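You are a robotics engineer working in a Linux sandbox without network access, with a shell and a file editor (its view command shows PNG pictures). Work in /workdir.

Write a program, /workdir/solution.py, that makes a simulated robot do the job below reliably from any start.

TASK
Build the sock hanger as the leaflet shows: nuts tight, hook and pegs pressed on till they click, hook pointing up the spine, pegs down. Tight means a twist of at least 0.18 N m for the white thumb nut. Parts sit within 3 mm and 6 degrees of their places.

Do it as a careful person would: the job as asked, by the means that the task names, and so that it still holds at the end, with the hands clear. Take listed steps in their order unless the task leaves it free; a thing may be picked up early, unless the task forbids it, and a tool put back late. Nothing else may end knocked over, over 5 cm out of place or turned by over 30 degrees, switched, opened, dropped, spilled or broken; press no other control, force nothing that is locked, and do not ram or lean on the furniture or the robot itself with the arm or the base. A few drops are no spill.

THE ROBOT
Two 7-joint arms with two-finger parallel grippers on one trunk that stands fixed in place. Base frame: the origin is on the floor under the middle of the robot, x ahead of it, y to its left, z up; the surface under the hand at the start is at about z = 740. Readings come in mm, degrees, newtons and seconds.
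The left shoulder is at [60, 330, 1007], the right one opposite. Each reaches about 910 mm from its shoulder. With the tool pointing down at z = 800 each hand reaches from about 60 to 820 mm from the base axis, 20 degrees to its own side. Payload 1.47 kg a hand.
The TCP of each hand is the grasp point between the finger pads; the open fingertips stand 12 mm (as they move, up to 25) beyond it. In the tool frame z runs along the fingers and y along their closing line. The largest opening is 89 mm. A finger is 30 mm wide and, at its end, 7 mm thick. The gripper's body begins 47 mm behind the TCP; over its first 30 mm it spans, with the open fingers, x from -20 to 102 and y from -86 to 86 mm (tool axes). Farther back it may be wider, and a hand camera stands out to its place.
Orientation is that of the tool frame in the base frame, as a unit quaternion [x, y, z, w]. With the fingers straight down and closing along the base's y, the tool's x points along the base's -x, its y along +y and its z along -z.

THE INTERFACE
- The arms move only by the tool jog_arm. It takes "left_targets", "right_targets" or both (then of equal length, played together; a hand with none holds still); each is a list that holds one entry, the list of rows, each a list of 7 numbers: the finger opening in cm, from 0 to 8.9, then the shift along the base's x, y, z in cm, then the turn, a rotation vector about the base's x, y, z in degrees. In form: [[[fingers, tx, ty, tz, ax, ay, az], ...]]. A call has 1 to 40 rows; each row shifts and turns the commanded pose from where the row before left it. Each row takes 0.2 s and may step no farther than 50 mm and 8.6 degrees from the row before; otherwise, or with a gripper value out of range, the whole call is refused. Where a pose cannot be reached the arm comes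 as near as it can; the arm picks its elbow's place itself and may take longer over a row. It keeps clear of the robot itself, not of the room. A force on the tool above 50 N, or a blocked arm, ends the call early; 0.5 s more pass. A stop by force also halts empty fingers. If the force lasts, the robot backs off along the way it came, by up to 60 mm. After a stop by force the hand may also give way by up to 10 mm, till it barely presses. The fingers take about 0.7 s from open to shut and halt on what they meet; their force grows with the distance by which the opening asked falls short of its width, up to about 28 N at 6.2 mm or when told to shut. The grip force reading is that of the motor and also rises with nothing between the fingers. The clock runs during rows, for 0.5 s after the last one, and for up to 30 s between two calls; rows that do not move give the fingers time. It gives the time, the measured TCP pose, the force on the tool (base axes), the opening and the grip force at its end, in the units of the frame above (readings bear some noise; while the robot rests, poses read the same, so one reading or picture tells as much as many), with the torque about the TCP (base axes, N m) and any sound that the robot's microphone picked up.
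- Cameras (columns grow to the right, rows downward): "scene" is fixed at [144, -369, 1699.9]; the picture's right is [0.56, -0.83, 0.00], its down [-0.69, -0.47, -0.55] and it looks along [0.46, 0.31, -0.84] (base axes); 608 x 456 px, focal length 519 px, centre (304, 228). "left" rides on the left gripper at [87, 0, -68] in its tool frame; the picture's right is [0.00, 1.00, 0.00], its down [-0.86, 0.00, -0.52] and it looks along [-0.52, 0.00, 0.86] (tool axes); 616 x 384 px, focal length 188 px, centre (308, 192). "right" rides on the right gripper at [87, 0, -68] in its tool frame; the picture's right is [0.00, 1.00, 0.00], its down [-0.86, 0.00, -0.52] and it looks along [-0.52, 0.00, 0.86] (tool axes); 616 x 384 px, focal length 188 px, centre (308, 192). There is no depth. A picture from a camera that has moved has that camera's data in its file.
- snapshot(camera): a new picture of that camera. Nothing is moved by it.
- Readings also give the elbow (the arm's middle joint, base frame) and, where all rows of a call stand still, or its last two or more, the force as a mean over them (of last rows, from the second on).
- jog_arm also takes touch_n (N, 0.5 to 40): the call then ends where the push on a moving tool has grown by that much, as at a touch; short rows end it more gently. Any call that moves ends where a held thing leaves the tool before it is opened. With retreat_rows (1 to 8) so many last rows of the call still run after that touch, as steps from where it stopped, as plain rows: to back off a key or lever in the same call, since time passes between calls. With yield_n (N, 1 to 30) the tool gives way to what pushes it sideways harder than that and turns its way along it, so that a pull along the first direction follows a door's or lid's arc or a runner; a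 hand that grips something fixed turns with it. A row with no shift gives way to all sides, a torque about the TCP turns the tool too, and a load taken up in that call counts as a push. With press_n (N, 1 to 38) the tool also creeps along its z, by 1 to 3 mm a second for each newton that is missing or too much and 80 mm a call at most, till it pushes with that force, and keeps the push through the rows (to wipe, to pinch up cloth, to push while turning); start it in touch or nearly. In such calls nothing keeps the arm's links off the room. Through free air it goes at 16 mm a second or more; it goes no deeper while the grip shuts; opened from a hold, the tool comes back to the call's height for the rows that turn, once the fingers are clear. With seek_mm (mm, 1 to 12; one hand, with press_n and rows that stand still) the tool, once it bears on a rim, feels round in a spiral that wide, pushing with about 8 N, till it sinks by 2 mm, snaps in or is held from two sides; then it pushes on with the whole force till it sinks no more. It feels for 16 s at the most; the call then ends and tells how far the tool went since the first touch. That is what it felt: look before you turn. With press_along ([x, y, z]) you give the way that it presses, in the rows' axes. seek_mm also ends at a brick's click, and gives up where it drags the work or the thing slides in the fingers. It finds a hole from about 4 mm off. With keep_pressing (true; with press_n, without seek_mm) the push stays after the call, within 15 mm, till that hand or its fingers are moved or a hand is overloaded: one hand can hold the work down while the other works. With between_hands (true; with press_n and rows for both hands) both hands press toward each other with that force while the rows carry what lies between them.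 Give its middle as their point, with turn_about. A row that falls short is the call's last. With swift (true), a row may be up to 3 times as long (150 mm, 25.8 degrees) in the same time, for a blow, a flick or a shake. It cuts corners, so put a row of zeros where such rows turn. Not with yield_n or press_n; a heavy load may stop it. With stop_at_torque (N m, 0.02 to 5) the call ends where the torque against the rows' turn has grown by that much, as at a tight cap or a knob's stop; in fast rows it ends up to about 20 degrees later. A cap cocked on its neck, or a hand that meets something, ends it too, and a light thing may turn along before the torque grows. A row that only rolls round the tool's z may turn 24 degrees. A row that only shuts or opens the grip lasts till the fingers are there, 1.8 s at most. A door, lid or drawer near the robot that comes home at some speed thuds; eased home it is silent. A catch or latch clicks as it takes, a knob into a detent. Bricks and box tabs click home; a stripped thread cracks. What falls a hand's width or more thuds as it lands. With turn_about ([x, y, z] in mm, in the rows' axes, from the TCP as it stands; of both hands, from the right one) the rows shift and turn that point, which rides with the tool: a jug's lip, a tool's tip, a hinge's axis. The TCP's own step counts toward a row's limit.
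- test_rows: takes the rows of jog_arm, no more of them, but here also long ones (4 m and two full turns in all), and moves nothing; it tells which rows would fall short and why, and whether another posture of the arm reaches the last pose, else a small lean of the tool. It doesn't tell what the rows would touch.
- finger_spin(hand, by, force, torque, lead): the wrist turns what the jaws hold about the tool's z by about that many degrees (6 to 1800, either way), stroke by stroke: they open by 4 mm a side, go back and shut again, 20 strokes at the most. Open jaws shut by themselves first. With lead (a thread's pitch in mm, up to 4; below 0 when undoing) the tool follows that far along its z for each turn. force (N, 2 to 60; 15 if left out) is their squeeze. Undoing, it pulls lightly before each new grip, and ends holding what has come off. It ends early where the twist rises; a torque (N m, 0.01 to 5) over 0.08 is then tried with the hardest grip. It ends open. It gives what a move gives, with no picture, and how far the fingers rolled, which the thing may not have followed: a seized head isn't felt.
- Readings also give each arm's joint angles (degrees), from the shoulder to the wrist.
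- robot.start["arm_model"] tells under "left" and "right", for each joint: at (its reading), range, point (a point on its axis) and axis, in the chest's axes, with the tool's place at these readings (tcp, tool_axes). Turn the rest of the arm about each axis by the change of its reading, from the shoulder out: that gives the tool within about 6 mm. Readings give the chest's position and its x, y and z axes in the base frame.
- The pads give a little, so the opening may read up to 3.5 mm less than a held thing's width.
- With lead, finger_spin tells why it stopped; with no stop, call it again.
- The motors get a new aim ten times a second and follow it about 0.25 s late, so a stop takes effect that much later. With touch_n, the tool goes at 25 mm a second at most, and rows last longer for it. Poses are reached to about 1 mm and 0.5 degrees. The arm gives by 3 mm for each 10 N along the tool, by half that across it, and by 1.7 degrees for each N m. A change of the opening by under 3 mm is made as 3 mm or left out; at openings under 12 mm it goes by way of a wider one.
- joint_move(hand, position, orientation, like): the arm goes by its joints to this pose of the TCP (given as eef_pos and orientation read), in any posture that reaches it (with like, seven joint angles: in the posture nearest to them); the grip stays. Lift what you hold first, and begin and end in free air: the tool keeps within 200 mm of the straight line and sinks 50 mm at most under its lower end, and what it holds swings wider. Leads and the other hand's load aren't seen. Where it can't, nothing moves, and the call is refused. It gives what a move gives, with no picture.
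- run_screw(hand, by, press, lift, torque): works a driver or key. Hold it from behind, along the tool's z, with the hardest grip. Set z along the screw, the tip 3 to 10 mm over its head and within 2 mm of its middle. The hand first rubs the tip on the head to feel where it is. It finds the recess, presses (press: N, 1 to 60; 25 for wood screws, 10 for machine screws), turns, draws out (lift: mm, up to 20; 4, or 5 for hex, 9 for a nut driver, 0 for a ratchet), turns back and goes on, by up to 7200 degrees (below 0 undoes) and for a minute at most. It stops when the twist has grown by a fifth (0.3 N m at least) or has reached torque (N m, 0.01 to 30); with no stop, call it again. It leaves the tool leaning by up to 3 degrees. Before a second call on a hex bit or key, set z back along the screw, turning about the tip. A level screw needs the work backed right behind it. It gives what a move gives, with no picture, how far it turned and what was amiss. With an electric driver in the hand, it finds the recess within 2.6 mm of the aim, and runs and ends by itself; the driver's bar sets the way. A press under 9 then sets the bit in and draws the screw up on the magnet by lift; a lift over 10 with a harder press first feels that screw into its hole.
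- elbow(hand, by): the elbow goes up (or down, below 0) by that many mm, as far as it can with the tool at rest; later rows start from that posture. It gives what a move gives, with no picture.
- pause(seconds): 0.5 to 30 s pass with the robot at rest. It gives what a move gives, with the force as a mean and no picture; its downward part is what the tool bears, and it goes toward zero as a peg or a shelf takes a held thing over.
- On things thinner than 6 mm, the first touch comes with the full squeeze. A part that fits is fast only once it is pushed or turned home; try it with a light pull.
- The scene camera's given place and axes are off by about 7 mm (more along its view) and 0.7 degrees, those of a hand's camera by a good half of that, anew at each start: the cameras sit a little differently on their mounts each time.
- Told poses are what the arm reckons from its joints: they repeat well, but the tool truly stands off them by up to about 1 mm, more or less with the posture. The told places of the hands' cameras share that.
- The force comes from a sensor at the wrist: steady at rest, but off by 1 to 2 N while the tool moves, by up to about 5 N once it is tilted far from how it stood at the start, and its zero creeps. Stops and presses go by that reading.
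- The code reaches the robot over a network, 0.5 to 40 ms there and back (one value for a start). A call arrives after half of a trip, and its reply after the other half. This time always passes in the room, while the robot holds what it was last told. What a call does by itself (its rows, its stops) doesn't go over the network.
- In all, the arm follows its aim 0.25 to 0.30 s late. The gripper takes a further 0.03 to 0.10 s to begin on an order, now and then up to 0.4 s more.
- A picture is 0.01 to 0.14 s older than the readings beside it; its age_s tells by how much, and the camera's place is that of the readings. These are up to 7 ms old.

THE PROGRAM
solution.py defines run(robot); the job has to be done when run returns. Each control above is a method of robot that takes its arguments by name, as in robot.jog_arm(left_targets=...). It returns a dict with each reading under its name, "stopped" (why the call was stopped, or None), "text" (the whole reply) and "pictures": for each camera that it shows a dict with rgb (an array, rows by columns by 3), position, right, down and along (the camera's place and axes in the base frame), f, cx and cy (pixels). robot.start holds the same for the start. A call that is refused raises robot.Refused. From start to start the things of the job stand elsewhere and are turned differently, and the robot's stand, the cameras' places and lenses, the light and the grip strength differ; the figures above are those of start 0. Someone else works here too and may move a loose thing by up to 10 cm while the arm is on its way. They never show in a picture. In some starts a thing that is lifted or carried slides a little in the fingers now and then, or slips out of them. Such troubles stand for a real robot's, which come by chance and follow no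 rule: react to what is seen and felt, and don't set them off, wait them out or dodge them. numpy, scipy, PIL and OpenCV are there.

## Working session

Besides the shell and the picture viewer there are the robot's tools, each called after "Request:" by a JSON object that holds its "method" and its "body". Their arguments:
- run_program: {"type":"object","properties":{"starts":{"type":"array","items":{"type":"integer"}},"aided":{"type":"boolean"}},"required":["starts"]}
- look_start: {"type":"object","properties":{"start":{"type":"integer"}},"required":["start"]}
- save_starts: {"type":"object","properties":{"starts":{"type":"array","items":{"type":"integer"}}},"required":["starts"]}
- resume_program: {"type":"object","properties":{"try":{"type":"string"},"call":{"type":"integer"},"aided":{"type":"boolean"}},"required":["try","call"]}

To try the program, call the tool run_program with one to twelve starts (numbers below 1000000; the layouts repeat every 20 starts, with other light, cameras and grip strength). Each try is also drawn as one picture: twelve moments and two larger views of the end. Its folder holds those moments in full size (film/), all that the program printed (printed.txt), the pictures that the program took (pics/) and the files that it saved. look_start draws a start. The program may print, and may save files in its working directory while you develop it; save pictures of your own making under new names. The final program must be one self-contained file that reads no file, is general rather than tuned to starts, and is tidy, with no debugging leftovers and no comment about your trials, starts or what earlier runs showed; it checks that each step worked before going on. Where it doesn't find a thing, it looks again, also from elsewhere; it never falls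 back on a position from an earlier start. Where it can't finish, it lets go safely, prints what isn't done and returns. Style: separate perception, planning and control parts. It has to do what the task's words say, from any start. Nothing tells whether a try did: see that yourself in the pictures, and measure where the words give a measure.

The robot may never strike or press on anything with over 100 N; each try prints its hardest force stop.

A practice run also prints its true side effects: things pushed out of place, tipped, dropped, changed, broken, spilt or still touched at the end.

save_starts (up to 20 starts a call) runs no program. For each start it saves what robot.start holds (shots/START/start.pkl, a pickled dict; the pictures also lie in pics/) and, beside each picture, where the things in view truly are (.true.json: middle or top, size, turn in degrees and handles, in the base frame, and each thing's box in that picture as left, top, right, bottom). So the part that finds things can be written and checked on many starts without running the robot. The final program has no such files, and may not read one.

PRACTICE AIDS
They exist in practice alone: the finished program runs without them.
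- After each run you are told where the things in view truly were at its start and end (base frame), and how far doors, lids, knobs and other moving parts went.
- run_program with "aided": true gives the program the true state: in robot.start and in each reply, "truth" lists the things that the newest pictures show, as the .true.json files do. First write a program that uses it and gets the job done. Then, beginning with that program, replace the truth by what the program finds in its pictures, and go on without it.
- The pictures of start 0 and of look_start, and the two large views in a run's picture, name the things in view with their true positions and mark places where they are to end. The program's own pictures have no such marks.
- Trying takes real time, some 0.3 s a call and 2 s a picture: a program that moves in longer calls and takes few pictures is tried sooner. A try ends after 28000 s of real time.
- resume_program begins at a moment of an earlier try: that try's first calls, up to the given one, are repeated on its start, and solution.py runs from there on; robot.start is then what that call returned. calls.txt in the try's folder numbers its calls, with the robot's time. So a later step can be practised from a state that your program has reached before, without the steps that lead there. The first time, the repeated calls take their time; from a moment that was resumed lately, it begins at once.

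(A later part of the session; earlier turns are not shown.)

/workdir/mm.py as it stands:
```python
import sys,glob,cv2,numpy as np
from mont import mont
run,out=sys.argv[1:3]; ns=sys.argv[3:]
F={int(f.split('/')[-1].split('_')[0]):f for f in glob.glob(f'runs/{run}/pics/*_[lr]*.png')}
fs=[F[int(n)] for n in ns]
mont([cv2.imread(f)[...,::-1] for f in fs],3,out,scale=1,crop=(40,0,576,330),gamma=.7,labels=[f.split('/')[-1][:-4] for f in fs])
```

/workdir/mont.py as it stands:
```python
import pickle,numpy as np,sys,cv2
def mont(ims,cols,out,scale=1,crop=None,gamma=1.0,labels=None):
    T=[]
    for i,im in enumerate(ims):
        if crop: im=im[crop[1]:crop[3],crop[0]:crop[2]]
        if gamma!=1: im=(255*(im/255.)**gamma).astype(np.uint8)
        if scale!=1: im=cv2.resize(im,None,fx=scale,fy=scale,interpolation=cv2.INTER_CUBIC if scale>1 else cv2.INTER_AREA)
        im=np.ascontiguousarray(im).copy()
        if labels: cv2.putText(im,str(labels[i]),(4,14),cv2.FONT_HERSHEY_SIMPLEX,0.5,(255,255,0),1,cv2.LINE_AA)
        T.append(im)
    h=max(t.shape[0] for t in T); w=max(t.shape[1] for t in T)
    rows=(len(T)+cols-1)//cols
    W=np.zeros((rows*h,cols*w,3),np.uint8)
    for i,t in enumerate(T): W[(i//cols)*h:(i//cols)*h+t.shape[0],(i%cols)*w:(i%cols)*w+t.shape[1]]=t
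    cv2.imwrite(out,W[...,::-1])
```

```bash
cd /workdir && cat src/60_job.py
```

```text
# ======================================================================================================
# The job
# ======================================================================================================

TRIES_PER_STEP, MOVES_PER_SEAT = 10, 12
SQUARE_ENOUGH = 2.0     # mm, at the end of a bar
CARRYING_HEIGHT = 30.0  # the hanger clears the loose parts at that height
SLACK = 60.0            # a nut that is turned back by so many degrees frees its bar


class Builder:
    def __init__(self, robot):
        self.link = Link(robot)
        self.hands = {name: Hand(self.link, name) for name in SIDE}
        self.active = self.hands['right']
        self.scene = self.site = None
        self.done = set()               # the seats whose parts are fast
        self.failed_holds, self.failed_eyes, self.failed_spots = [], [], []
        self.cramped = set()            # pairs of a hand and a kind of part for which it found no room
        self.setbacks, self.is_upset = 0, False     # in the present step

    # ---- Getting about and looking

    def steer(self, hand, goal):
        if self.scene is None:
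            return hand.move(goal)
        held = hand.hold.held if hand.hold else None
        hand.move(*route(self.scene, hand.name, hand.stance, goal, max(hand.width, hand.opening), held))

    def ease(self, hand):
        """Brings an arm that has drifted out of its easy posture back into it; a great change is made high up."""
        is_upright = abs(hand.stance.pitch) < 35
        angle, sway = hand.drift()
        with suppress(Refusal):
            if angle > 22 and (sway > 30 or not is_upright):
                hand.lift_elbow()
                angle, sway = hand.drift()
            if angle < (22 if is_upright else 80):
                return
            if sway < 30:
                hand.rise(sway + 10)
                return hand.swing_to(hand.stance)
            with suppress(Setback):
                self.steer(hand, CLEARING[hand.name])
            hand.swing_to(CLEARING[hand.name])

    def travel(self, hand, goal, opening=None):
        if opening is not None:
            hand.opening = opening
        self.ease(hand)
        if SIDE[hand.name] * (goal.position[1] - hand.pose[1, 3]) > 440:    # in one go, the elbow would drift to a wall
            self.steer(hand, CLEARING[hand.name])
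            self.ease(hand)
        self.steer(hand, goal)

    def park(self, hand):
        stance = parking_stance(self.scene, hand.name)
        if not hand.is_at(stance, within=20, askew=10):
            self.travel(hand, stance, opening=0)

    def go(self, name, goal, opening=None):
        """Brings one hand to the goal, once the other is out of its way."""
        for hand in self.hands.values():
            if hand.name != name:
                self.park(hand)
        self.active = self.hands[name]
        self.travel(self.active, goal, opening)
        return self.active

    def look(self, hand):
        picture = hand.picture()
        self.scene.update(picture, hand.load)
        return picture

    def aim_at(self, spot, merit_of=lambda eye: 0.0):
        """Brings a camera close to the spot, but not to a place that its hand has failed to reach."""
        def merit_by_now(eye):
            return merit_of(eye) - 3 * sum(np.linalg.norm(eye - failed) < 50 for failed in self.failed_eyes)

        name, stance = viewpoint(self.scene, spot, self.active.name, merit_by_now)
        self.failed_eyes.append(apply(stance.pose, CAMERA[:3, 3]))
        hand = self.go(name, stance, opening=0)
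        self.failed_eyes.pop()
        return hand

    def look_at(self, spot):
        return self.look(self.aim_at(spot))

    def look_over_site(self):
        spine = self.scene.built['spine'].pose if self.scene.built else self.site
        self.look(self.go(*overseeing_stance(self.scene, spine, (0, 20, 240), pitch=12), opening=0))

    def survey(self):
        return [(name, self.go(name, stance, opening=0).picture()) for name in SIDE for stance in survey_stances(name)]

    def search_for(self, kind):
        """Looks the table over, from above and then from close by, until another loose part of that kind shows."""
        for hand in self.hands.values():
            self.empty(hand)
        known = self.scene.loose_ones(kind)
        names = sorted(SIDE, key=lambda name: name != self.active.name)
        views = [partial(self.go, name, stance, opening=0) for name in names for stance in survey_stances(name)]
        for take_view in views + [partial(self.aim_at, spot) for spot in search_spots(self.scene)]:
            with suppress(Setback):
                self.look(take_view())
            if any(part not in known for part in self.scene.loose_ones(kind)):
                return
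        raise Setback('the part is nowhere to be seen')

    # ---- Getting to know the bench

    def map_out(self, pictures, board_z):
        self.scene = Scene(Bench(pictures, board_z))
        for picture in pictures:
            self.scene.update(picture)

    def probe_board(self, name):
        stance = probing_stance(self.scene, name)
        hand = self.go(name, stance.raised(25), opening=0)
        height = hand.feel_toward(stance.raised(-25), force=3)
        hand.rise(HEADROOM)
        if height < 2:
            raise Setback('the board is not where it shows')
        return self.scene.bench.board_z - 25 + height

    def calibrate_camera(self, name):
        targets = [part for part in self.scene.loose if part.kind != 'nut' and self.scene.bench.bears_level(part)]
        for tour in calibration_tours(self.scene, name, targets)[:5]:
            pictures = [self.go(name, stance, opening=0).picture() for stance in tour]
            if (mount := calibrate(pictures, targets)) is not None:
                self.hands[name].mount = mount
                return pictures
        raise Setback(f'the {name} camera finds nothing to be checked against')

    def prepare(self):
        """Maps the bench, feels the height of the board, and finds how the cameras sit."""
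        self.scene = None
        for hand in self.hands.values():
            hand.mount, hand.opening = np.zeros(6), 0
            hand.move(*way_in(hand.name, hand.stance))
        overview = self.survey()
        pictures = [picture for _, picture in overview]
        self.map_out(pictures, TABLE_Z + BOARD_THICKNESS)
        board_z = self.probe_board('right')
        self.map_out(pictures, board_z)
        close_ups = self.calibrate_camera('right') + self.calibrate_camera('left')
        for name, picture in overview:
            picture.pose = picture.told @ twisted(self.hands[name].mount)
        self.map_out(pictures, board_z)
        for picture in close_ups:
            self.scene.update(picture)
        self.site = choose_site(self.scene)
        if self.site is None:
            raise Setback('the board has no place within reach to build on')

    # ---- Taking and laying down

    def bias(self, hold):
        """Holds like one that failed cost more; the one that the hand is already over costs less."""
        def is_like(name, stance, within):
            return (name == hold.hand and gap(stance.position, hold.stance.position) < within
                    and abs(wrapped(stance.facing - hold.stance.facing)) < 20
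                    and abs(stance.pitch - hold.stance.pitch) < 8)
        return (4 * sum(is_like(failed.hand, failed.stance, 8) for failed in self.failed_holds)
                + 8 * (not hold.fits and (hold.hand, hold.held.kind) in self.cramped)
                + 0.4 * (hold.hand != self.active.name) - 0.6 * is_like(self.active.name, self.active.stance, 15))

    def examine(self, part, picture):
        """Finds out exactly how the part lies, beginning with a close picture of it."""
        if part.examined:
            fit([part], [picture], LYING, NARROW_SEARCH)
        elif not self.scene.lies_flat(part, picture):
            pictures = [picture] + [self.aim_at(part.middle, merit_of).picture() for merit_of in side_views(part)]
            if not self.scene.find_attitude(part, pictures):
                self.scene.loose.remove(part)
                if self.scene.is_tangled(part):
                    raise Setback('what lies on the hanger is not to be made out')

    def take(self, part, pose):
        """Picks the part up and returns the hand; None if a closer look calls for a new plan."""
        seen_from = None
        for looks in range(5):
            hold, planned_for = best_hold(self.scene, part, pose, self.bias), part.hull
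            if hold is None and part.examined:
                return None
            if hold and seen_from and self.active.is_at(hold.stance.raised(HEADROOM), within=20, askew=25):
                break
            if hold:
                picture = self.look(self.go(hold.hand, hold.stance.raised(HEADROOM), hold.opening))
            else:
                picture = self.look_at(part.middle)
            stance = self.active.stance
            if part in self.scene.loose:
                self.examine(part, picture)
            if part not in self.scene.loose:
                return None
            seen_from = hold and self.active.is_at(stance, within=2)
            if seen_from and looks > 1 and np.abs(part.hull - planned_for).max() < 2.5:
                break
        else:
            raise Setback('the part looks different from each side')
        self.failed_holds.append(hold)
        part.examined = False
        try:
            self.active.grasp(hold, lift=0 if is_on_stud(part, pose) else HEADROOM)
        finally:
            if self.active.hold:
                self.scene.loose.remove(part)
        self.failed_holds.pop()
        return self.active

    def lay_down(self, hand, goal):
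        """Lays the held part on free ground, handy for taking it on to `goal`; failing that, back where it was."""
        place = partial(resting_place, self.scene, hand.load, hand.hold, self.failed_spots)
        stance = place(finished_hanger(self.scene, self.site), goal)
        if stance is None:
            self.cramped.add((hand.name, hand.load.kind))
            stance = place([], goal) or hand.hold.stance
        self.failed_spots.append(stance.position)
        self.go(hand.name, stance.raised(HEADROOM))
        hand.set_down(stance)
        self.failed_spots.pop()
        part = hand.load
        hand.let_go()
        self.scene.loose.append(self.scene.come_to_rest(part))
        hand.rise(max(HEADROOM, np.ptp(part.hull[:, 2]) + 10))

    def empty(self, hand):
        """Lets go, on bare ground, of whatever the shut fingers have caught unawares."""
        if hand.opening == 0 and hand.width > 4 and not hand.hold:
            stance = probing_stance(self.scene, hand.name)
            self.go(hand.name, stance.raised(2 * HEADROOM)).feel_toward(stance.raised(15), step=4)
            hand.set_fingers(50)
            hand.rise(2 * HEADROOM)

    def move_hanger(self):
        """Carries all that is built to a site within reach and clear of the loose parts, if that can be done."""
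        self.look_over_site()
        if (site := choose_site(self.scene)) is None or (hold := carrying_hold(self.scene, site)) is None:
            return
        self.look(self.go(hold.hand, hold.stance.raised(HEADROOM), hold.opening))
        hold = carrying_hold(self.scene, site) or hold
        hand = self.go(hold.hand, hold.stance.raised(HEADROOM), hold.opening)
        for part in self.scene.loose:       # what leans on the hanger will fall
            part.examined = False
        try:
            hand.grasp(hold, lift=CARRYING_HEIGHT)
            hand.set_down(stance_for(hand.hold.held, site, hand.name), height=CARRYING_HEIGHT)
        finally:
            if hand.hold:
                self.scene.build_in(LEAFLET[0], self.scene.bench.levelled(hand.load.pose))
            hand.put_down_here()
        self.look_over_site()

    # ---- Building

    def line_up(self, hand, seat):
        """The stance that seats the held part, from a picture that shows both it and the seat."""
        goal = stance_for(hand.hold.held, seat_pose(self.scene, seat, self.site), hand.name)
        for _ in range(4):
            self.go(hand.name, goal.raised(FITS[seat.kind].entry + 14))
            picture = hand.picture()
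            held = hand.hold.held if seat.kind == 'nut' else refit_held(hand.hold.held, hand.pose, picture)
            if held is None or tilt_of(hand.pose @ held.pose) > 5:
                raise Setback('the part has shifted in the fingers')
            hand.hold = hand.hold._replace(held=held)
            self.scene.update(picture, hand.load)
            pose = self.scene.locate_seat(seat, picture.behind(hand.load.bodies))
            if pose is None or in_the_way(self.scene, seat.kind, pose, margin=3):
                raise Setback('the seat is not to be seen or not free')
            before, goal = goal, stance_for(held, pose, hand.name)
            if gap(before.position, goal.position) < 6:
                return goal
        raise Setback('the seat does not stay put')

    def put_in(self, hand, seat):
        """Puts the held part in its seat and lets go."""
        clicks, pose = self.link.clicks, seat_pose(self.scene, seat, self.site)
        if seat.parent is None:
            goal = stance_for(hand.hold.held, pose, hand.name)
            if not self.go(hand.name, goal.raised(HEADROOM)).set_down(goal):
                raise Setback('something lies under the part')
        elif is_on_stud(hand.load, pose):
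            hand.straighten(pose)
        elif not any(hand.slip_on(self.line_up(hand, seat), FITS[seat.kind]) for _ in range(2)):
            raise Setback('the part does not go on')
        self.scene.build_in(seat, self.scene.bench.levelled(hand.load.pose))
        hand.let_go()
        hand.rise(24)
        if self.link.clicks > clicks and seat.kind in PRESSES:
            self.done.add(seat.name)

    def check(self, seat, picture):
        """The seat's pose, if one of two looks shows its part lying right in it; else the part counts as loose."""
        for is_second in (False, True):
            if is_second:
                picture = self.look_at(self.scene.built[seat.name].middle)
            if (place := self.scene.locate_seat(seat, picture)) is not None:
                distance, angle = self.scene.misfit(seat.kind, place, picture)
                if distance < 3 and angle < 4.5:
                    return place
        if place is None:
            raise Setback('the seat is not to be seen')
        self.done.discard(seat.name)
        self.scene.take_out(seat)
        raise Setback('the part does not lie right in its seat')

    @contextmanager
    def hanger_held_down(self, bar, nut_pose):
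        """While one hand pins that bar, gives the other one, which waits over the nut."""
        name, holder_name, stance = two_handed_roles(self.scene, bar, nut_pose)
        hand, holder = self.go(name, spinning_stance(nut_pose, name).raised(HEADROOM)), self.hands[holder_name]
        self.travel(holder, stance.raised(HEADROOM), opening=0)
        holder.hold_down(stance)
        yield hand
        holder.rise(HEADROOM)
        self.park(holder)

    def reach_round(self, hand, seat, stance_of, opening):
        """Brings the open fingers down round what is in the seat, as a picture from just above shows it."""
        hand.opening = opening
        self.steer(hand, stance_of(seat_pose(self.scene, seat, self.site), hand.name).raised(HEADROOM))
        picture = hand.picture().behind(next(other.bodies for other in self.hands.values() if other is not hand))
        self.scene.follow_assembly(picture)
        if (pose := self.scene.locate_seat(seat, picture)) is None:
            raise Setback('the hanger is not to be seen')
        hand.reach_down(stance_of(pose, hand.name))
        return hand

    def measure_swing(self, bar):
        """How far that bar is out of square, by a look along the spine or else a closer one; None if neither tells."""
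        name, stance = overseeing_stance(self.scene, self.scene.built['spine'].pose, (0, 40, 165))
        swing = self.scene.swing_of(bar, self.look(self.go(name, stance, opening=60)))
        if swing is None:
            swing = self.scene.swing_of(bar, self.look_at(self.scene.built[f'{bar} bar'].middle))
        return swing

    def tighten(self, seat, picture):
        """Spins a nut tight, and does it over if its bar, which swings on the stud meanwhile, ends out of square.

        The other bar is the one pinned: a bar that bears the twist is clamped askew.
        """
        bar, other_bar = sorted(STUD_Y, key=lambda bar: STUD_Y[bar] != seat.place[1, 3])
        nut_pose, swing = self.check(seat, picture), 0.0
        for _ in range(4):
            with self.hanger_held_down(other_bar, nut_pose) as hand:
                if swing:
                    self.reach_round(hand, seat, spinning_stance, opening=42).nip(0, turn=SLACK)
                    beam = beam_seat(self.scene, bar, hand.name)
                    self.reach_round(hand, beam, partial(squaring_stance, beam, swing), opening=28).nip(BEAM_WIDTH + 1)
                is_tight = self.reach_round(hand, seat, spinning_stance, opening=42).screw_down()
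            if not is_tight:
                raise Setback('the nut does not come tight')
            if (swing := self.measure_swing(bar)) is None:
                break
            if abs(np.radians(swing)) * BAR_HALF_LENGTH[bar] < SQUARE_ENOUGH:
                return
            nut_pose = seat_pose(self.scene, seat, self.site)
        print(f'The {bar} bar may be a little out of square.')

    def press_on(self, seat, picture):
        """Presses a hook or peg till it clicks; one that won't counts as loose, to be examined and put on anew."""
        for _ in range(2):
            part = Part(seat.kind, self.check(seat, picture))
            name, stance, opening = pressing_stance(self.scene, part, (self.active.name, *SIDE))
            if self.go(name, stance.raised(14), opening).click_home(stance):
                return
            picture = self.look_at(part.middle)
        self.scene.take_out(seat)
        raise Setback('the part does not click')

    def fill(self, seat):
        for _ in range(MOVES_PER_SEAT):
            part, pose = next_part(self.scene, seat, self.site, self.bias)
            if part is None and self.scene.lacks(seat.kind):
                self.search_for(seat.kind)
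            elif part is None:
                for part in self.scene.loose_ones(seat.kind):
                    part.examined = False
                raise Setback('no hand can get hold of the part')
            elif hand := self.take(part, pose):
                if hand.hold.fits or is_on_stud(hand.load, pose):
                    return self.put_in(hand, seat)
                self.lay_down(hand, part.middle if pose is None else pose[:3, 3])
        raise Setback('no part gets to the seat')

    def build(self, seat):
        is_stuck = self.setbacks >= 2 and any(map(self.scene.is_tangled, self.scene.loose))
        if self.scene.built and (is_stuck or is_astray(self.scene)):
            self.move_hanger()
        if seat.name in self.scene.built:
            picture = self.look_at(self.scene.built[seat.name].middle)
        else:
            self.fill(seat)
            picture = self.look(self.active)
        if seat.kind == 'nut':
            self.tighten(seat, picture)
        elif seat.kind in PRESSES and seat.name not in self.done:
            self.press_on(seat, picture)
        elif seat.parent:
            self.check(seat, picture)
        elif self.scene.is_reversed(self.scene.built[seat.name], picture):
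            self.scene.take_out(seat)
            raise Setback('the part lies the wrong way round')
        self.done.add(seat.name)

    def recover(self):
        """Brings the hands up, lays down what they hold, and looks at what has happened."""
        dropped = None if self.active.has_its_load else self.active.load
        for hand in self.hands.values():
            if not hand.has_its_load:
                hand.hold = None
            if hand.pose[2, 3] < self.scene.bench.board_z + HEADROOM + 20:
                hand.rise(HEADROOM)
        hand = self.active
        if hand.hold:
            self.lay_down(hand, hand.load.middle)
        self.look(hand)
        with suppress(Setback):
            if dropped and self.scene.lacks(dropped.kind):
                self.look_at(self.scene.come_to_rest(dropped).middle)
            self.look_over_site()
            if dropped and self.scene.lacks(dropped.kind):
                self.search_for(dropped.kind)

    def withdraw(self):
        for hand in self.hands.values():
            self.park(hand)

    def attempt(self, what, step):
        self.setbacks = 0
        while self.setbacks < TRIES_PER_STEP:
            try:
                if self.is_upset:
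                    self.recover()
                self.is_upset = False
                step()
                return True
            except Setback as setback:
                self.setbacks, self.is_upset = self.setbacks + 1, self.site is not None
                print(f'{what}: {setback}')
        return False

    def run(self):
        if self.attempt('bench', self.prepare):
            for seat in (seat for seat in 2 * LEAFLET if seat.name not in self.done):      # pegs get a second turn
                if not self.attempt(seat.name, partial(self.build, seat)) and seat.kind != 'peg':
                    break
        if not self.attempt('hands', self.withdraw):
            with suppress(Setback):
                self.active.put_down_here()
        undone = [seat.name for seat in LEAFLET if seat.name not in self.done]
        print('Not done: ' + ', '.join(undone) if undone else 'The sock hanger is built.')


def run(robot):
    Builder(robot).run()
```

```bash
cd /workdir && sed -n 1,330p src/40_planning.py
```

```text
# ======================================================================================================
# Planning
# ======================================================================================================

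HEADROOM = 46.0         # hands and what they carry travel this far above the board
ELBOW_ROOM = 20.0       # parts lie this far apart, so that a finger fits between them
RELAY_COST = 6.0        # of laying a part down and taking it anew
X, Y, Z = np.eye(3)

# A grip: the point between the pads, their closing line, the part's width there, how far the tips reach below.
# Each kind's first grip is the one that it is built in with; the others serve to move it or to turn it over.
Grip = namedtuple('Grip', 'point across width below')
Hold = namedtuple('Hold', 'hand grip stance opening width held cost fits', defaults=[False])
Release = namedtuple('Release', 'cost pitch tilt')


def bar_grips(kind):
    between_tabs = np.mean(PIN_X[kind][:2])
    return [Grip((0, 0, 11), Y, 18, 3), Grip((0, 0, 7), Z, 14, 5),
            *(Grip((side * between_tabs, 0, 7), Y, 12, 4) for side in (-1, 1)),
            *(Grip((side * PIN_X[kind][0], -16, 1.2), X, 12, 5) for side in (-1, 1))]


GRIPS = {
    'spine': [Grip((0, -18, 3), X, 22, 2.2), *(Grip((0, y, 5), X, 22, 3.5) for y in STUD_Y.values()),
              Grip((0, STUD_Y['short'], 20), Y, 8, 6)],
    'short': bar_grips('short'),
    'long': bar_grips('long'),
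    'nut': [*(Grip((0, 0, 10), direction(angle), 27, 5) for angle in range(0, 180, 15)), Grip((0, 0, 9), Z, 18, 6)],
    'hook': [Grip((0, 0, 11), X, 18, 5), Grip((0, 47.7, 5), X, 55.3, 3.5)],
    'peg': [Grip((0, -13, 5.5), X, 19, 4), Grip((0, -26, 6), Y, 64.3, 6), Grip((0, -44, 5.5), X, 12, 4),
            Grip((0, -30, 5.5), Z, 11.2, 6)],
}
HANGER_GRIPS = [GRIPS['spine'][0], Grip((0, 60, 3), X, 22, 2.2)]
# The tool's pitch, and where across the pads the part is held: when the tool leans, at their lower corner.
LEANS = ((0, 0), (0, -9), (0, 9), (15, -8), (-15, 8), (30, -10), (-30, 10), (42, -10))
CLEARING = {hand: Stance(np.array([470.0, 190.0 * side, TABLE_Z + 300]), 0.0, 0.0) for hand, side in SIDE.items()}


def cheapest(candidates, surcharge):
    """Of (cost, choice) pairs the choice that costs least with its surcharge; None if all of those are endless."""
    least, best = np.inf, None
    for cost, choice in sorted(candidates, key=lambda candidate: candidate[0]):
        if cost >= least:
            break
        if (total := cost + surcharge(choice)) < least:
            least, best = total, choice
    return best


def hand_points(stance, opening, held=None):
    """Points on the gripper and on what it holds, the latter given in the tool frame."""
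    points = gripper_skin(round(opening))
    return apply(stance.pose, np.vstack([points, held.cloud[::5], held.hull]) if held else points)


def clearance(stance, opening, points):
    """The least distance of the points from the gripper."""
    if not len(points):
        return np.inf
    local, boxes = apply(inverse(stance.pose), points)[:, None], gripper_boxes(opening)
    return np.linalg.norm(np.maximum(np.maximum(boxes[:, 0] - local, local - boxes[:, 1]), 0), axis=2).min()


def clouds_near(scene, spot, but):
    near = [part.cloud for part in scene.parts if part is not but and gap(part.middle, spot) < part.shape.radius + 130]
    return np.vstack(near + [np.zeros((0, 3))])


def effort(scene, hand, stance):
    """Like the arm's strain, but also one where the forearm is about to touch a wall."""
    return max(strain(hand, stance), (48 - scene.bench.room_for_arm(stance)) / 38)


def hardship(scene, hand, stance, opening, held=None):
    """What it costs the hand to work in that stance; endless if it can't."""
    worst = effort(scene, hand, stance)
    if worst < 1 and strain(hand, stance.raised(HEADROOM)) < 1.4:
        if scene.bench.room(hand_points(stance, opening, held)) > 10:
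            return 1.5 * worst
    return np.inf


def is_feasible(scene, hand, stance, opening):
    return hardship(scene, hand, stance, opening) < np.inf


def holds(scene, part, grips, leans, skews=(0,)):
    """All ways for either hand to take the part, clear of everything else; fingers that close askew swing it round."""
    found, others = [], clouds_near(scene, part.middle, but=part)
    for grip, swing, (pitch, aside), skew in product(grips, (90, -90), leans, skews):
        across, point = part.pose[:3, :3] @ grip.across, apply(part.pose, grip.point)
        if abs(across[2]) > 0.6:
            continue
        sin, cos = np.sin(np.radians(pitch)), np.cos(np.radians(pitch))
        opening = min(grip.width + 13 + 6 * abs(across[2]) + 0.6 * abs(skew), 88)
        tip = max(fingertip(grip.width), fingertip(opening))
        depth = (grip.below - FINGER_HALF_WIDTH * abs(sin) - aside * sin) / cos
        stance = Stance.placing((aside, 0, tip - depth), point, wrapped(bearing(across) + skew + swing), pitch)
        skin = np.vstack([hand_points(stance, width) for width in (opening, grip.width)])
        stance = stance.raised(max(0, (scene.bench.ground_z(skin, margin=3) + 0.6 - skin[:, 2]).max()))
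        hardships = {hand: cost for hand in SIDE if (cost := hardship(scene, hand, stance, opening)) < np.inf}
        if not hardships:
            continue

        local = apply(inverse(stance.pose), part.cloud)
        bite = local[(np.abs(local[:, 0]) < FINGER_HALF_WIDTH) & (np.abs(local[:, 1]) < opening / 2)
                     & (local[:, 2] < fingertip(grip.width) - 1.5), 1]
        room = min(clearance(stance, opening, others), clearance(stance, grip.width, others),
                   clearance(stance, opening, part.cloud) + 2)
        if not len(bite) or np.ptp(bite) < grip.width * np.hypot(*across[:2]) - 2.2 or room < 2.5:
            continue

        levelling = Rotation.align_vectors([direction(bearing(across) + skew)], [across])[0].as_matrix()
        held = part.at(inverse(stance.pose) @ pose_of(point, levelling) @ shifted(*-point) @ part.pose)
        width = max(grip.width, np.ptp(bite) * (abs(across[2]) < 0.1))
        cost = (abs(pitch) / 15 + abs(aside) / 18 + 3 * abs(across[2]) + max(0, 6 - room) / 2
                + gap(point, apply(part.pose, part.shape.weight_at)) / 40 + 0.7 * (grip.width != grips[0].width)
                + abs(skew) * grip.width / 300)
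        found += [Hold(hand, grip, stance, opening, width, held, cost + extra + max(0, -SIDE[hand] * point[1]) / 150)
                  for hand, extra in hardships.items()]
    return found


def seat_pose(scene, seat, site):
    """Where the seat's part is to end; `site` stands in for the spine until that is in place."""
    if seat.parent is None:
        return site
    if seat.parent in scene.built:
        return scene.built[seat.parent].pose @ seat.place
    return seat_pose(scene, next(other for other in LEAFLET if other.name == seat.parent), site) @ seat.place


def stance_for(held, pose, hand):
    """The upright stance that brings the held part to the pose; a nut may have any yaw."""
    facing = heading(hand, pose[:3, 3]) if held.kind == 'nut' else Stance.near(pose @ inverse(held.pose)).facing
    return Stance.placing(held.pose[:3, 3], pose[:3, 3], facing)


def is_on_stud(part, pose):
    """Whether a bar hangs askew on the stud of that seat; lifted off, it would jam and take the spine along."""
    if pose is None or part.kind not in PIN_X:
        return False
    off = inverse(pose) @ part.pose
    return np.hypot(*off[:2, 3]) < 5 and off[2, 3] < FITS[part.kind].entry and max(tilt_of(off), abs(yaw_of(off))) < 25


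def fitting_holds(scene, part, pose):
    """The holds with which the part can go straight to that pose."""
    if tilt_of(part.pose) > 3:
        return []
    found = holds(scene, part, GRIPS[part.kind][:-1 if part.kind == 'nut' else 1], LEANS[:1])
    if part.kind in ('peg', 'hook'):        # the camera has to stand out on the far side of the hanger
        found = [hold for hold in found if hold.held.pose[0, 1] > 0]
    extras = [hardship(scene, hold.hand, stance_for(hold.held, pose, hold.hand), hold.opening, hold.held)
              for hold in found]
    return [hold._replace(cost=hold.cost + extra, fits=True) for hold, extra in zip(found, extras) if extra < np.inf]


def release(hold):
    """The pitch at which to let go of the held part so that it ends most nearly face up."""
    up, options = hold.held.pose[:3, 2], []
    upright = float(np.clip(bearing((-up[2], up[0])), -25, 60))
    is_face_up = tilt_of(hold.stance.pose @ hold.held.pose) < 3
    for pitch in (upright,) if is_face_up else (hold.stance.pitch, upright, -25, 60, 75):
        stance = Stance((0, 0, 0), 0, pitch)
        part = hold.held.at(stance.pose @ hold.held.pose)
        rest = max((part.shape.settled(turned('y', slip) @ part.pose) for slip in (-7, 7)), key=tilt_of)
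        drop = max(0, part.hull[:, 2].min() - hand_points(stance, hold.grip.width)[:, 2].min())
        is_on_end = np.ptp(part.at(rest).hull[:, 2]) > HEADROOM
        cost = (tilt_of(rest) / 10 + angle_between(rest[2, :3], part.pose[2, :3]) / 12 + drop / 3
                + abs(pitch - hold.stance.pitch) / 200 + 6 * (pitch > 60) + 20 * is_on_end)
        options.append(Release(cost, pitch, tilt_of(rest)))
    return min(options)


def moving_holds(scene, part):
    """The holds with which the part can be laid elsewhere; those that turn it face up cost least."""
    grips = GRIPS[part.kind]
    return [hold._replace(cost=hold.cost + release(hold).cost + hold.grip.width / 100)
            for hold in holds(scene, part, grips, LEANS) or holds(scene, part, grips, LEANS, (18, -18, 32, -32))]


def best_hold(scene, part, pose, bias):
    """The best way to take the part, if it can straight to `pose`; None if there is none. `bias` adds to the costs."""
    found = [] if pose is None else fitting_holds(scene, part, pose)
    if not found or min(hold.cost + bias(hold) for hold in found) > RELAY_COST:
        found += [hold._replace(cost=hold.cost + RELAY_COST) for hold in moving_holds(scene, part)]
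    return min((hold._replace(cost=hold.cost + bias(hold)) for hold in found), key=lambda hold: hold.cost, default=None)


def next_part(scene, seat, site, bias):
    """The part to take next for that seat, if any, and the pose that it is to reach: None if it is only in the way."""
    pose = seat_pose(scene, seat, site)
    blocking = in_the_way(scene, seat.kind, pose)
    if len(blocking) > 1 or (blocking and blocking[0].kind != seat.kind):
        wanted, pose = [part for part in blocking if part.kind != seat.kind] or blocking, None
    else:
        wanted = blocking or scene.loose_ones(seat.kind)
    ranked = [(hold.cost + gap(part.middle, site[:3, 3]) / 100, part) for part in wanted
              if (hold := best_hold(scene, part, pose, bias))]
    if ranked:
        return min(ranked, key=lambda entry: entry[0])[1], pose
    for part in wanted:
        if not part.examined:
            return part, pose
        for other in in_the_way(scene, part.kind, part.pose):
            if other is not part and best_hold(scene, other, None, bias):
                return other, None
    return None, None


def finished_hanger(scene, site):
    return [Part(seat.kind, seat_pose(scene, seat, site)) for seat in LEAFLET]


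def free_ground(scene, reserved):
    """A map of how much room a part laid there would have; the edge of the board leaves none."""
    bench, taken = scene.bench, np.zeros(GRID_SIZE, np.uint8)
    for other in scene.parts + reserved:
        fill(taken, (other.hull[:, :2] - GRID_CORNER) / GRID_CELL, 1)
    cells = grid_points(bench.table_z)
    off_board = outside(bench.board, cells)
    standing = np.min([outside(planes, cells) for planes in bench.leaflets + bench.walls], axis=0)
    on_table = np.minimum(np.minimum(off_board - 5, -outside(bench.table, cells) - 20), standing - 80)
    support = np.where(off_board < 0, ELBOW_ROOM - 6 - off_board, on_table)
    return np.minimum(GRID_CELL * cv2.distanceTransform(1 - taken, cv2.DIST_L2, 5), support)


def resting_place(scene, part, hold, shunned, reserved, goal):
    """The stance in which the hand lays the part down, handy for taking it on to `goal`; None if there is none."""
    bench, room, (_, pitch, tilt) = scene.bench, free_ground(scene, reserved), release(hold)
    spots = grid_points(bench.board_z)[::5, ::5][room[::5, ::5] > 12]
    next_hands = [hand for hand in SIDE if gap(goal, SHOULDER[hand]) < 700] or list(SIDE)
    awkward = np.min([np.abs(np.linalg.norm((spots - SHOULDER[hand])[:, :2], axis=1) - 510)
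                      + np.maximum(0, -SIDE[hand] * spots[:, 1]) / 2 for hand in next_hands], axis=0)
    spot_cost = (np.linalg.norm(spots - goal, axis=1) / 300 + np.linalg.norm(spots - part.middle, axis=1) / 600
                 + np.maximum(0, awkward - 140) / 15 + 2 * (outside(bench.board, spots) > 0)
                 + 8 * sum(np.linalg.norm(spots - spot, axis=1) < 100 for spot in shunned))
    ranked = []
    for facing in range(-180, 180, 15):
        lying = hold.held.at(Stance((0, 0, 0), facing, pitch).pose @ hold.held.pose)
        outline = np.unique(((lying.cloud - lying.middle)[:, :2] / 6).round(), axis=0) * 6
        cells = ((spots[:, None, :2] + outline - GRID_CORNER) / GRID_CELL).round().astype(int)
        ease = room[cells[..., 1].clip(0, GRID_SIZE[0] - 1), cells[..., 0].clip(0, GRID_SIZE[1] - 1)].min(1)
        askew = abs(wrapped(bearing(lying.pose[:3, 2 if 40 < tilt < 140 else 1]) - bench.ahead))
        cost = (spot_cost + np.maximum(0, 35 - ease) / 10 + 5 * (ease < ELBOW_ROOM) + max(0, askew - 45) / 25
                + abs(wrapped(facing - hold.stance.facing)) / 360)
        lowest = hand_points(Stance((0, 0, 0), facing, pitch), hold.grip.width, hold.held)[:, 2].min()
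        places = (spots - lying.middle) * (1, 1, 0) + UP * (bench.ground_z(spots) - lowest)[:, None]
        ranked += [(cost[i], Stance(places[i], facing, pitch)) for i in np.flatnonzero(ease > 12)]

    def surcharge(stance):
        cost = hardship(scene, hold.hand, stance, hold.opening, hold.held)
        is_free = cost < np.inf and clearance(stance, hold.opening, clouds_near(scene, stance.position, but=part)) > 6
        return 1.5 * cost if is_free else np.inf

    return cheapest(ranked, surcharge)


def in_the_way(scene, kind, pose, margin=ELBOW_ROOM - 3):
    """The loose parts that lie where a part of this kind is to go."""
    place = cKDTree(apply(pose, SHAPES[kind].cloud)[:, :2])
    return [part for part in scene.loose if place.query(part.cloud[:, :2])[0].min() < margin]


def site_cost(scene, parts, slack=0):
    """How ill a site suits the job, by the parts as they are to lie there: on the board and within reach."""
    cost = 0
    for part in parts:
        overhang = outside(scene.bench.board, part.hull).max()
        spans = {hand: gap(part.pose[:3, 3], SHOULDER[hand]) + max(0, -SIDE[hand] * part.pose[1, 3] - 150) * 4
                 for hand in SIDE}
        if overhang > 12 + 2 * slack or min(spans.values()) > 700 + slack:
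            return np.inf
        nearby = [other.middle[1] for other in scene.loose_ones(part.kind)] or [0]
        handy = spans['left' if np.median(nearby) > 0 else 'right']
        cost += max(0, overhang + 4) / 20 + min(max(0, handy - 670) / 40, 1)
    return cost


def is_astray(scene):
    """Whether the hanger has been pushed or turned so far that the rest of the work would be hampered."""
    spine = scene.built['spine'].pose
    to_come = [Part(seat.kind, seat_pose(scene, seat, spine)) for seat in LEAFLET if seat.name not in scene.built]
    return abs(wrapped(bearing(spine[:3, 1]) - scene.bench.ahead)) > 25 or site_cost(scene, to_come, slack=8) == np.inf


def choose_site(scene):
    """The pose of the spine, hook away from the robot, at which the fewest parts have to be cleared away.

    What is built already has to find free ground there; None if it finds none.
    """
    bench, order = scene.bench, [seat.kind for seat in LEAFLET]
    plan = [cKDTree(part.cloud[:, :2]) for part in finished_hanger(Scene(bench), np.eye(4))]
    is_built = np.array([seat.name in scene.built for seat in LEAFLET])
    ranked = []
    breadth = 336 if 'hook' in scene.built else 120     # only the nuts need both hands
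    for x, y in product(range(380, 700, 8), range(-breadth, breadth + 1, 12)):
        site = level(x, y, bench.board_z, bench.ahead - 90)
        if (cost := site_cost(scene, finished_hanger(Scene(bench), site))) < np.inf:
            for part in scene.loose:
                local = apply(inverse(site), part.cloud[::6])[:, :2]
                if np.abs(local).min(0).max() < 180:
                    rooms = np.array([seat.query(local)[0].min() for seat in plan])
                    cost += (rooms[:order.index(part.kind)] < ELBOW_ROOM).any() * (2 if part.kind in PIN_X else 1)
                    room = rooms[is_built].min(initial=30)
                    cost += (30 - room) / 4 if room > 6 else np.inf
            ranked.append((cost + x / 200 + abs(y) / 200, site))
    return cheapest(ranked, lambda site: 0)


def carrying_hold(scene, site):
    """The hold on the spine, or on a tight nut, with which all that is built can be carried to the site; or None."""
    spine = scene.built['spine']
    ranked = [(hold.cost, hold) for hold in holds(scene, spine, HANGER_GRIPS, LEANS[:1])]
    for nut in (part for part in scene.built.values() if part.kind == 'nut' and 'hook' in scene.built):
        ranked += [(hold.cost + 2, hold._replace(held=spine.at(hold.held.pose @ inverse(nut.pose) @ spine.pose)))
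                   for hold in holds(scene, nut, GRIPS['nut'][:-1], LEANS[:1])]
    return cheapest(ranked,
                    lambda hold: hardship(scene, hold.hand, stance_for(hold.held, site, hold.hand), hold.opening))


def viewpoint(scene, target, at_hand, merit_of):
    """The hand and stance for a close picture of the target; `merit_of` may favour some places of the camera."""
    ranked = []
    sight_lines = [np.array([right, down, 1]) for right in (0, 0.6, -0.6) for down in (-0.15, -0.55)]
    for hand, swing, pitch, lift in product(SIDE, range(-120, 121, 30), (0, -25, 20, 40), (0, 40, 80)):
```

```bash
cd /workdir && python3 mm.py 040_start155 v/c4.png 341 345 357 362 369 372 376 388 391 398 405 461; ls runs/040_start150/film; python3 - <<'E'
import cv2,glob
for f in sorted(glob.glob('/workdir/runs/040_start150/film/*')): 
    im=cv2.imread(f); print(f, None if im is None else im.shape)
print(cv2.imread('/workdir/runs/040_start150/film.png').shape)
E
for s in 148 149 150 151 152 153 154 155 156 157 158 159; do echo $s $(ls runs/040_start$s/pics/*.png | tail -1); done
```

```text
00_0s.png
01_22s.png
02_65s.png
03_89s.png
04_127s.png
05_189s.png
06_241s.png
07_450s.png
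08_648s.png
09_836s.png
10_1147s.png
11_1242s.png
/workdir/runs/040_start150/film/00_0s.png (400, 640, 3)
/workdir/runs/040_start150/film/01_22s.png (400, 640, 3)
/workdir/runs/040_start150/film/02_65s.png (400, 640, 3)
/workdir/runs/040_start150/film/03_89s.png (400, 640, 3)
/workdir/runs/040_start150/film/04_127s.png (400, 640, 3)
/workdir/runs/040_start150/film/05_189s.png (400, 640, 3)
/workdir/runs/040_start150/film/06_241s.png (400, 640, 3)
/workdir/runs/040_start150/film/07_450s.png (400, 640, 3)
/workdir/runs/040_start150/film/08_648s.png (400, 640, 3)
/workdir/runs/040_start150/film/09_836s.png (400, 640, 3)
/workdir/runs/040_start150/film/10_1147s.png (400, 640, 3)
/workdir/runs/040_start150/film/11_1242s.png (400, 640, 3)
(1000, 1280, 3)
148 runs/040_start148/pics/589_right.png
149 runs/040_start149/pics/613_right.png
150 runs/040_start150/pics/566_right.png
151 runs/040_start151/pics/603_right.png
152 runs/040_start152/pics/645_right.png
153 runs/040_start153/pics/579_right.png
154 runs/040_start154/pics/548_right.png
155 runs/040_start155/pics/461_right.png
156 runs/040_start156/pics/613_right.png
157 runs/040_start157/pics/575_right.png
158 runs/040_start158/pics/729_right.png
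159 runs/040_start159/pics/640_right.png
```

View /workdir/v/c4.png

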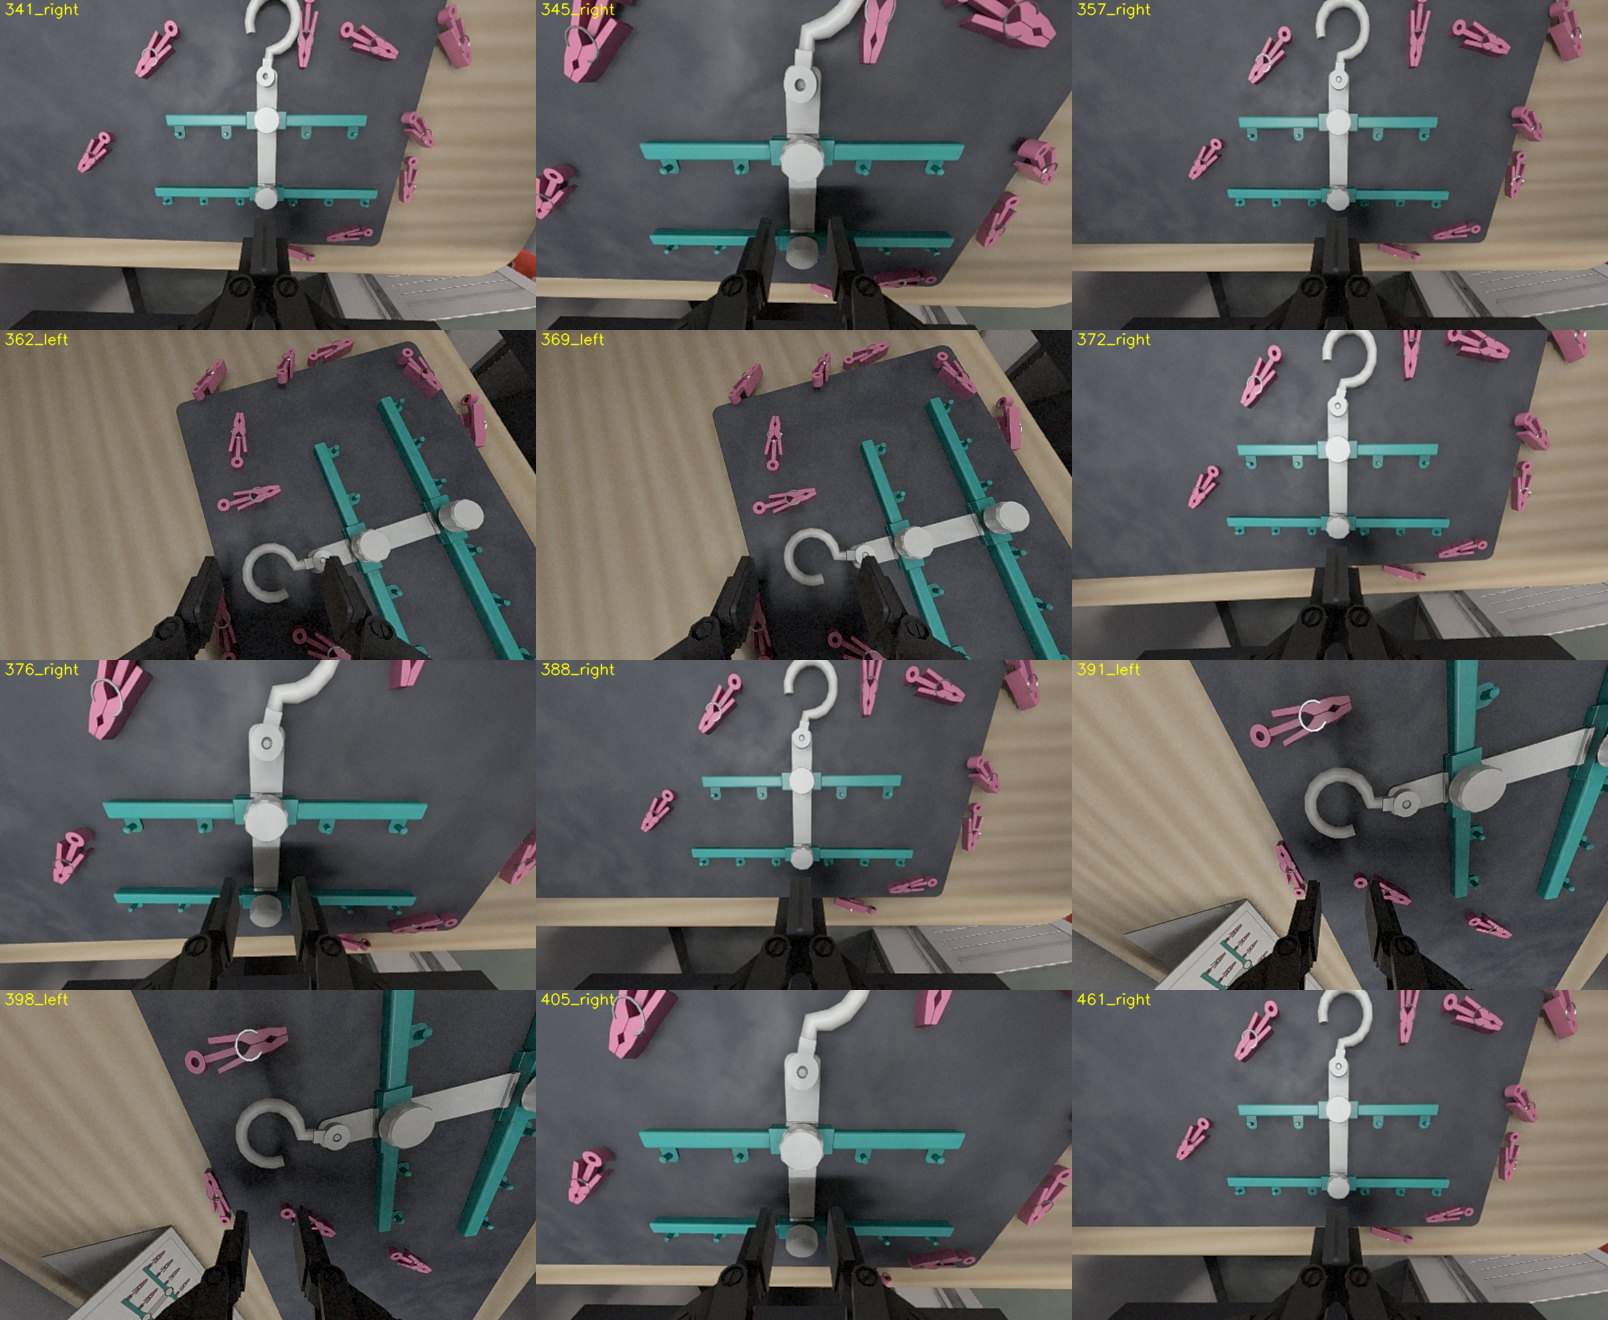

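```bash
cd /workdir; nproc; for b in 030 031 032 033 034 035 036 037 038 039 040; do n=$(ls -d runs/${b}_* 2>/dev/null | wc -l); [ $n -gt 0 ] && echo "$b n=$n first=$(stat -c %y runs/${b}_*/* | sort | head -1 | cut -c1-19) last=$(stat -c %y runs/${b}_*/* | sort | tail -1 | cut -c1-19)"; done; stat -c '%y %n' solution_0*.py solution.py src_0* | cut -c1-19,36-; for d in runs/040_*; do echo $d $(stat -c %y $d/solution.py $d/calls.txt $d/pics/00*_scene.png 2>/dev/null| cut -c12-19) $(tail -1 $d/calls.txt); done
```

```text
2
030 n=1 first=1970-01-01 00:00:00 last=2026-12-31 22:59:04
031 n=1 first=1970-01-01 00:00:00 last=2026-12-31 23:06:48
032 n=12 first=1970-01-01 00:00:00 last=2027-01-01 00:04:56
033 n=6 first=1970-01-01 00:00:00 last=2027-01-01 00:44:17
034 n=1 first=1970-01-01 00:00:00 last=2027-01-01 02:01:45
035 n=1 first=1970-01-01 00:00:00 last=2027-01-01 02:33:24
036 n=10 first=1970-01-01 00:00:00 last=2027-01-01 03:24:14
037 n=2 first=1970-01-01 00:00:00 last=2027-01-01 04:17:27
038 n=12 first=1970-01-01 00:00:00 last=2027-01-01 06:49:50
039 n=12 first=1970-01-01 00:00:00 last=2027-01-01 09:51:38
040 n=12 first=1970-01-01 00:00:00 last=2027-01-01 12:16:03
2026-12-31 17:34:45 solution_021_dbg.py
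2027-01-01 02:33:55 solution_036.py
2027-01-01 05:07:20 solution_038.py
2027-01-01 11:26:29 solution_040.py
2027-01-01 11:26:28 solution.py
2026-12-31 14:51:49 src_016
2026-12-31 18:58:02 src_021
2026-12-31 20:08:22 src_024
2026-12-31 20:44:22 src_026
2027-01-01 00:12:57 src_032
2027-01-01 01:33:09 src_033
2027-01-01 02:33:55 src_036
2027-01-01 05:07:20 src_038
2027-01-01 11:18:43 src_039
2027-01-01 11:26:29 src_040
runs/040_start148 11:26:49 00:00:00 00:00:00 549 1299.6 s jog_arm
runs/040_start149 11:27:13 00:00:00 00:00:00 571 1382.2 s jog_arm
runs/040_start150 11:26:49 00:00:00 00:00:00 525 1241.9 s jog_arm
runs/040_start151 11:27:12 00:00:00 00:00:00 560 1256.1 s jog_arm
runs/040_start152 11:27:01 00:00:00 00:00:00 603 1394.7 s jog_arm
runs/040_start153 11:27:01 00:00:00 00:00:00 539 1268.2 s jog_arm
runs/040_start154 11:27:00 00:00:00 00:00:00 507 1191.7 s jog_arm
runs/040_start155 11:26:49 00:00:00 00:00:00 415 1038.5 s jog_arm
runs/040_start156 11:26:49 00:00:00 00:00:00 573 1289.8 s jog_arm
runs/040_start157 11:27:12 00:00:00 00:00:00 533 1232.0 s jog_arm
runs/040_start158 11:27:00 00:00:00 00:00:00 683 1607.7 s jog_arm
runs/040_start159 11:27:13 00:00:00 00:00:00 595 1337.3 s jog_arm
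```

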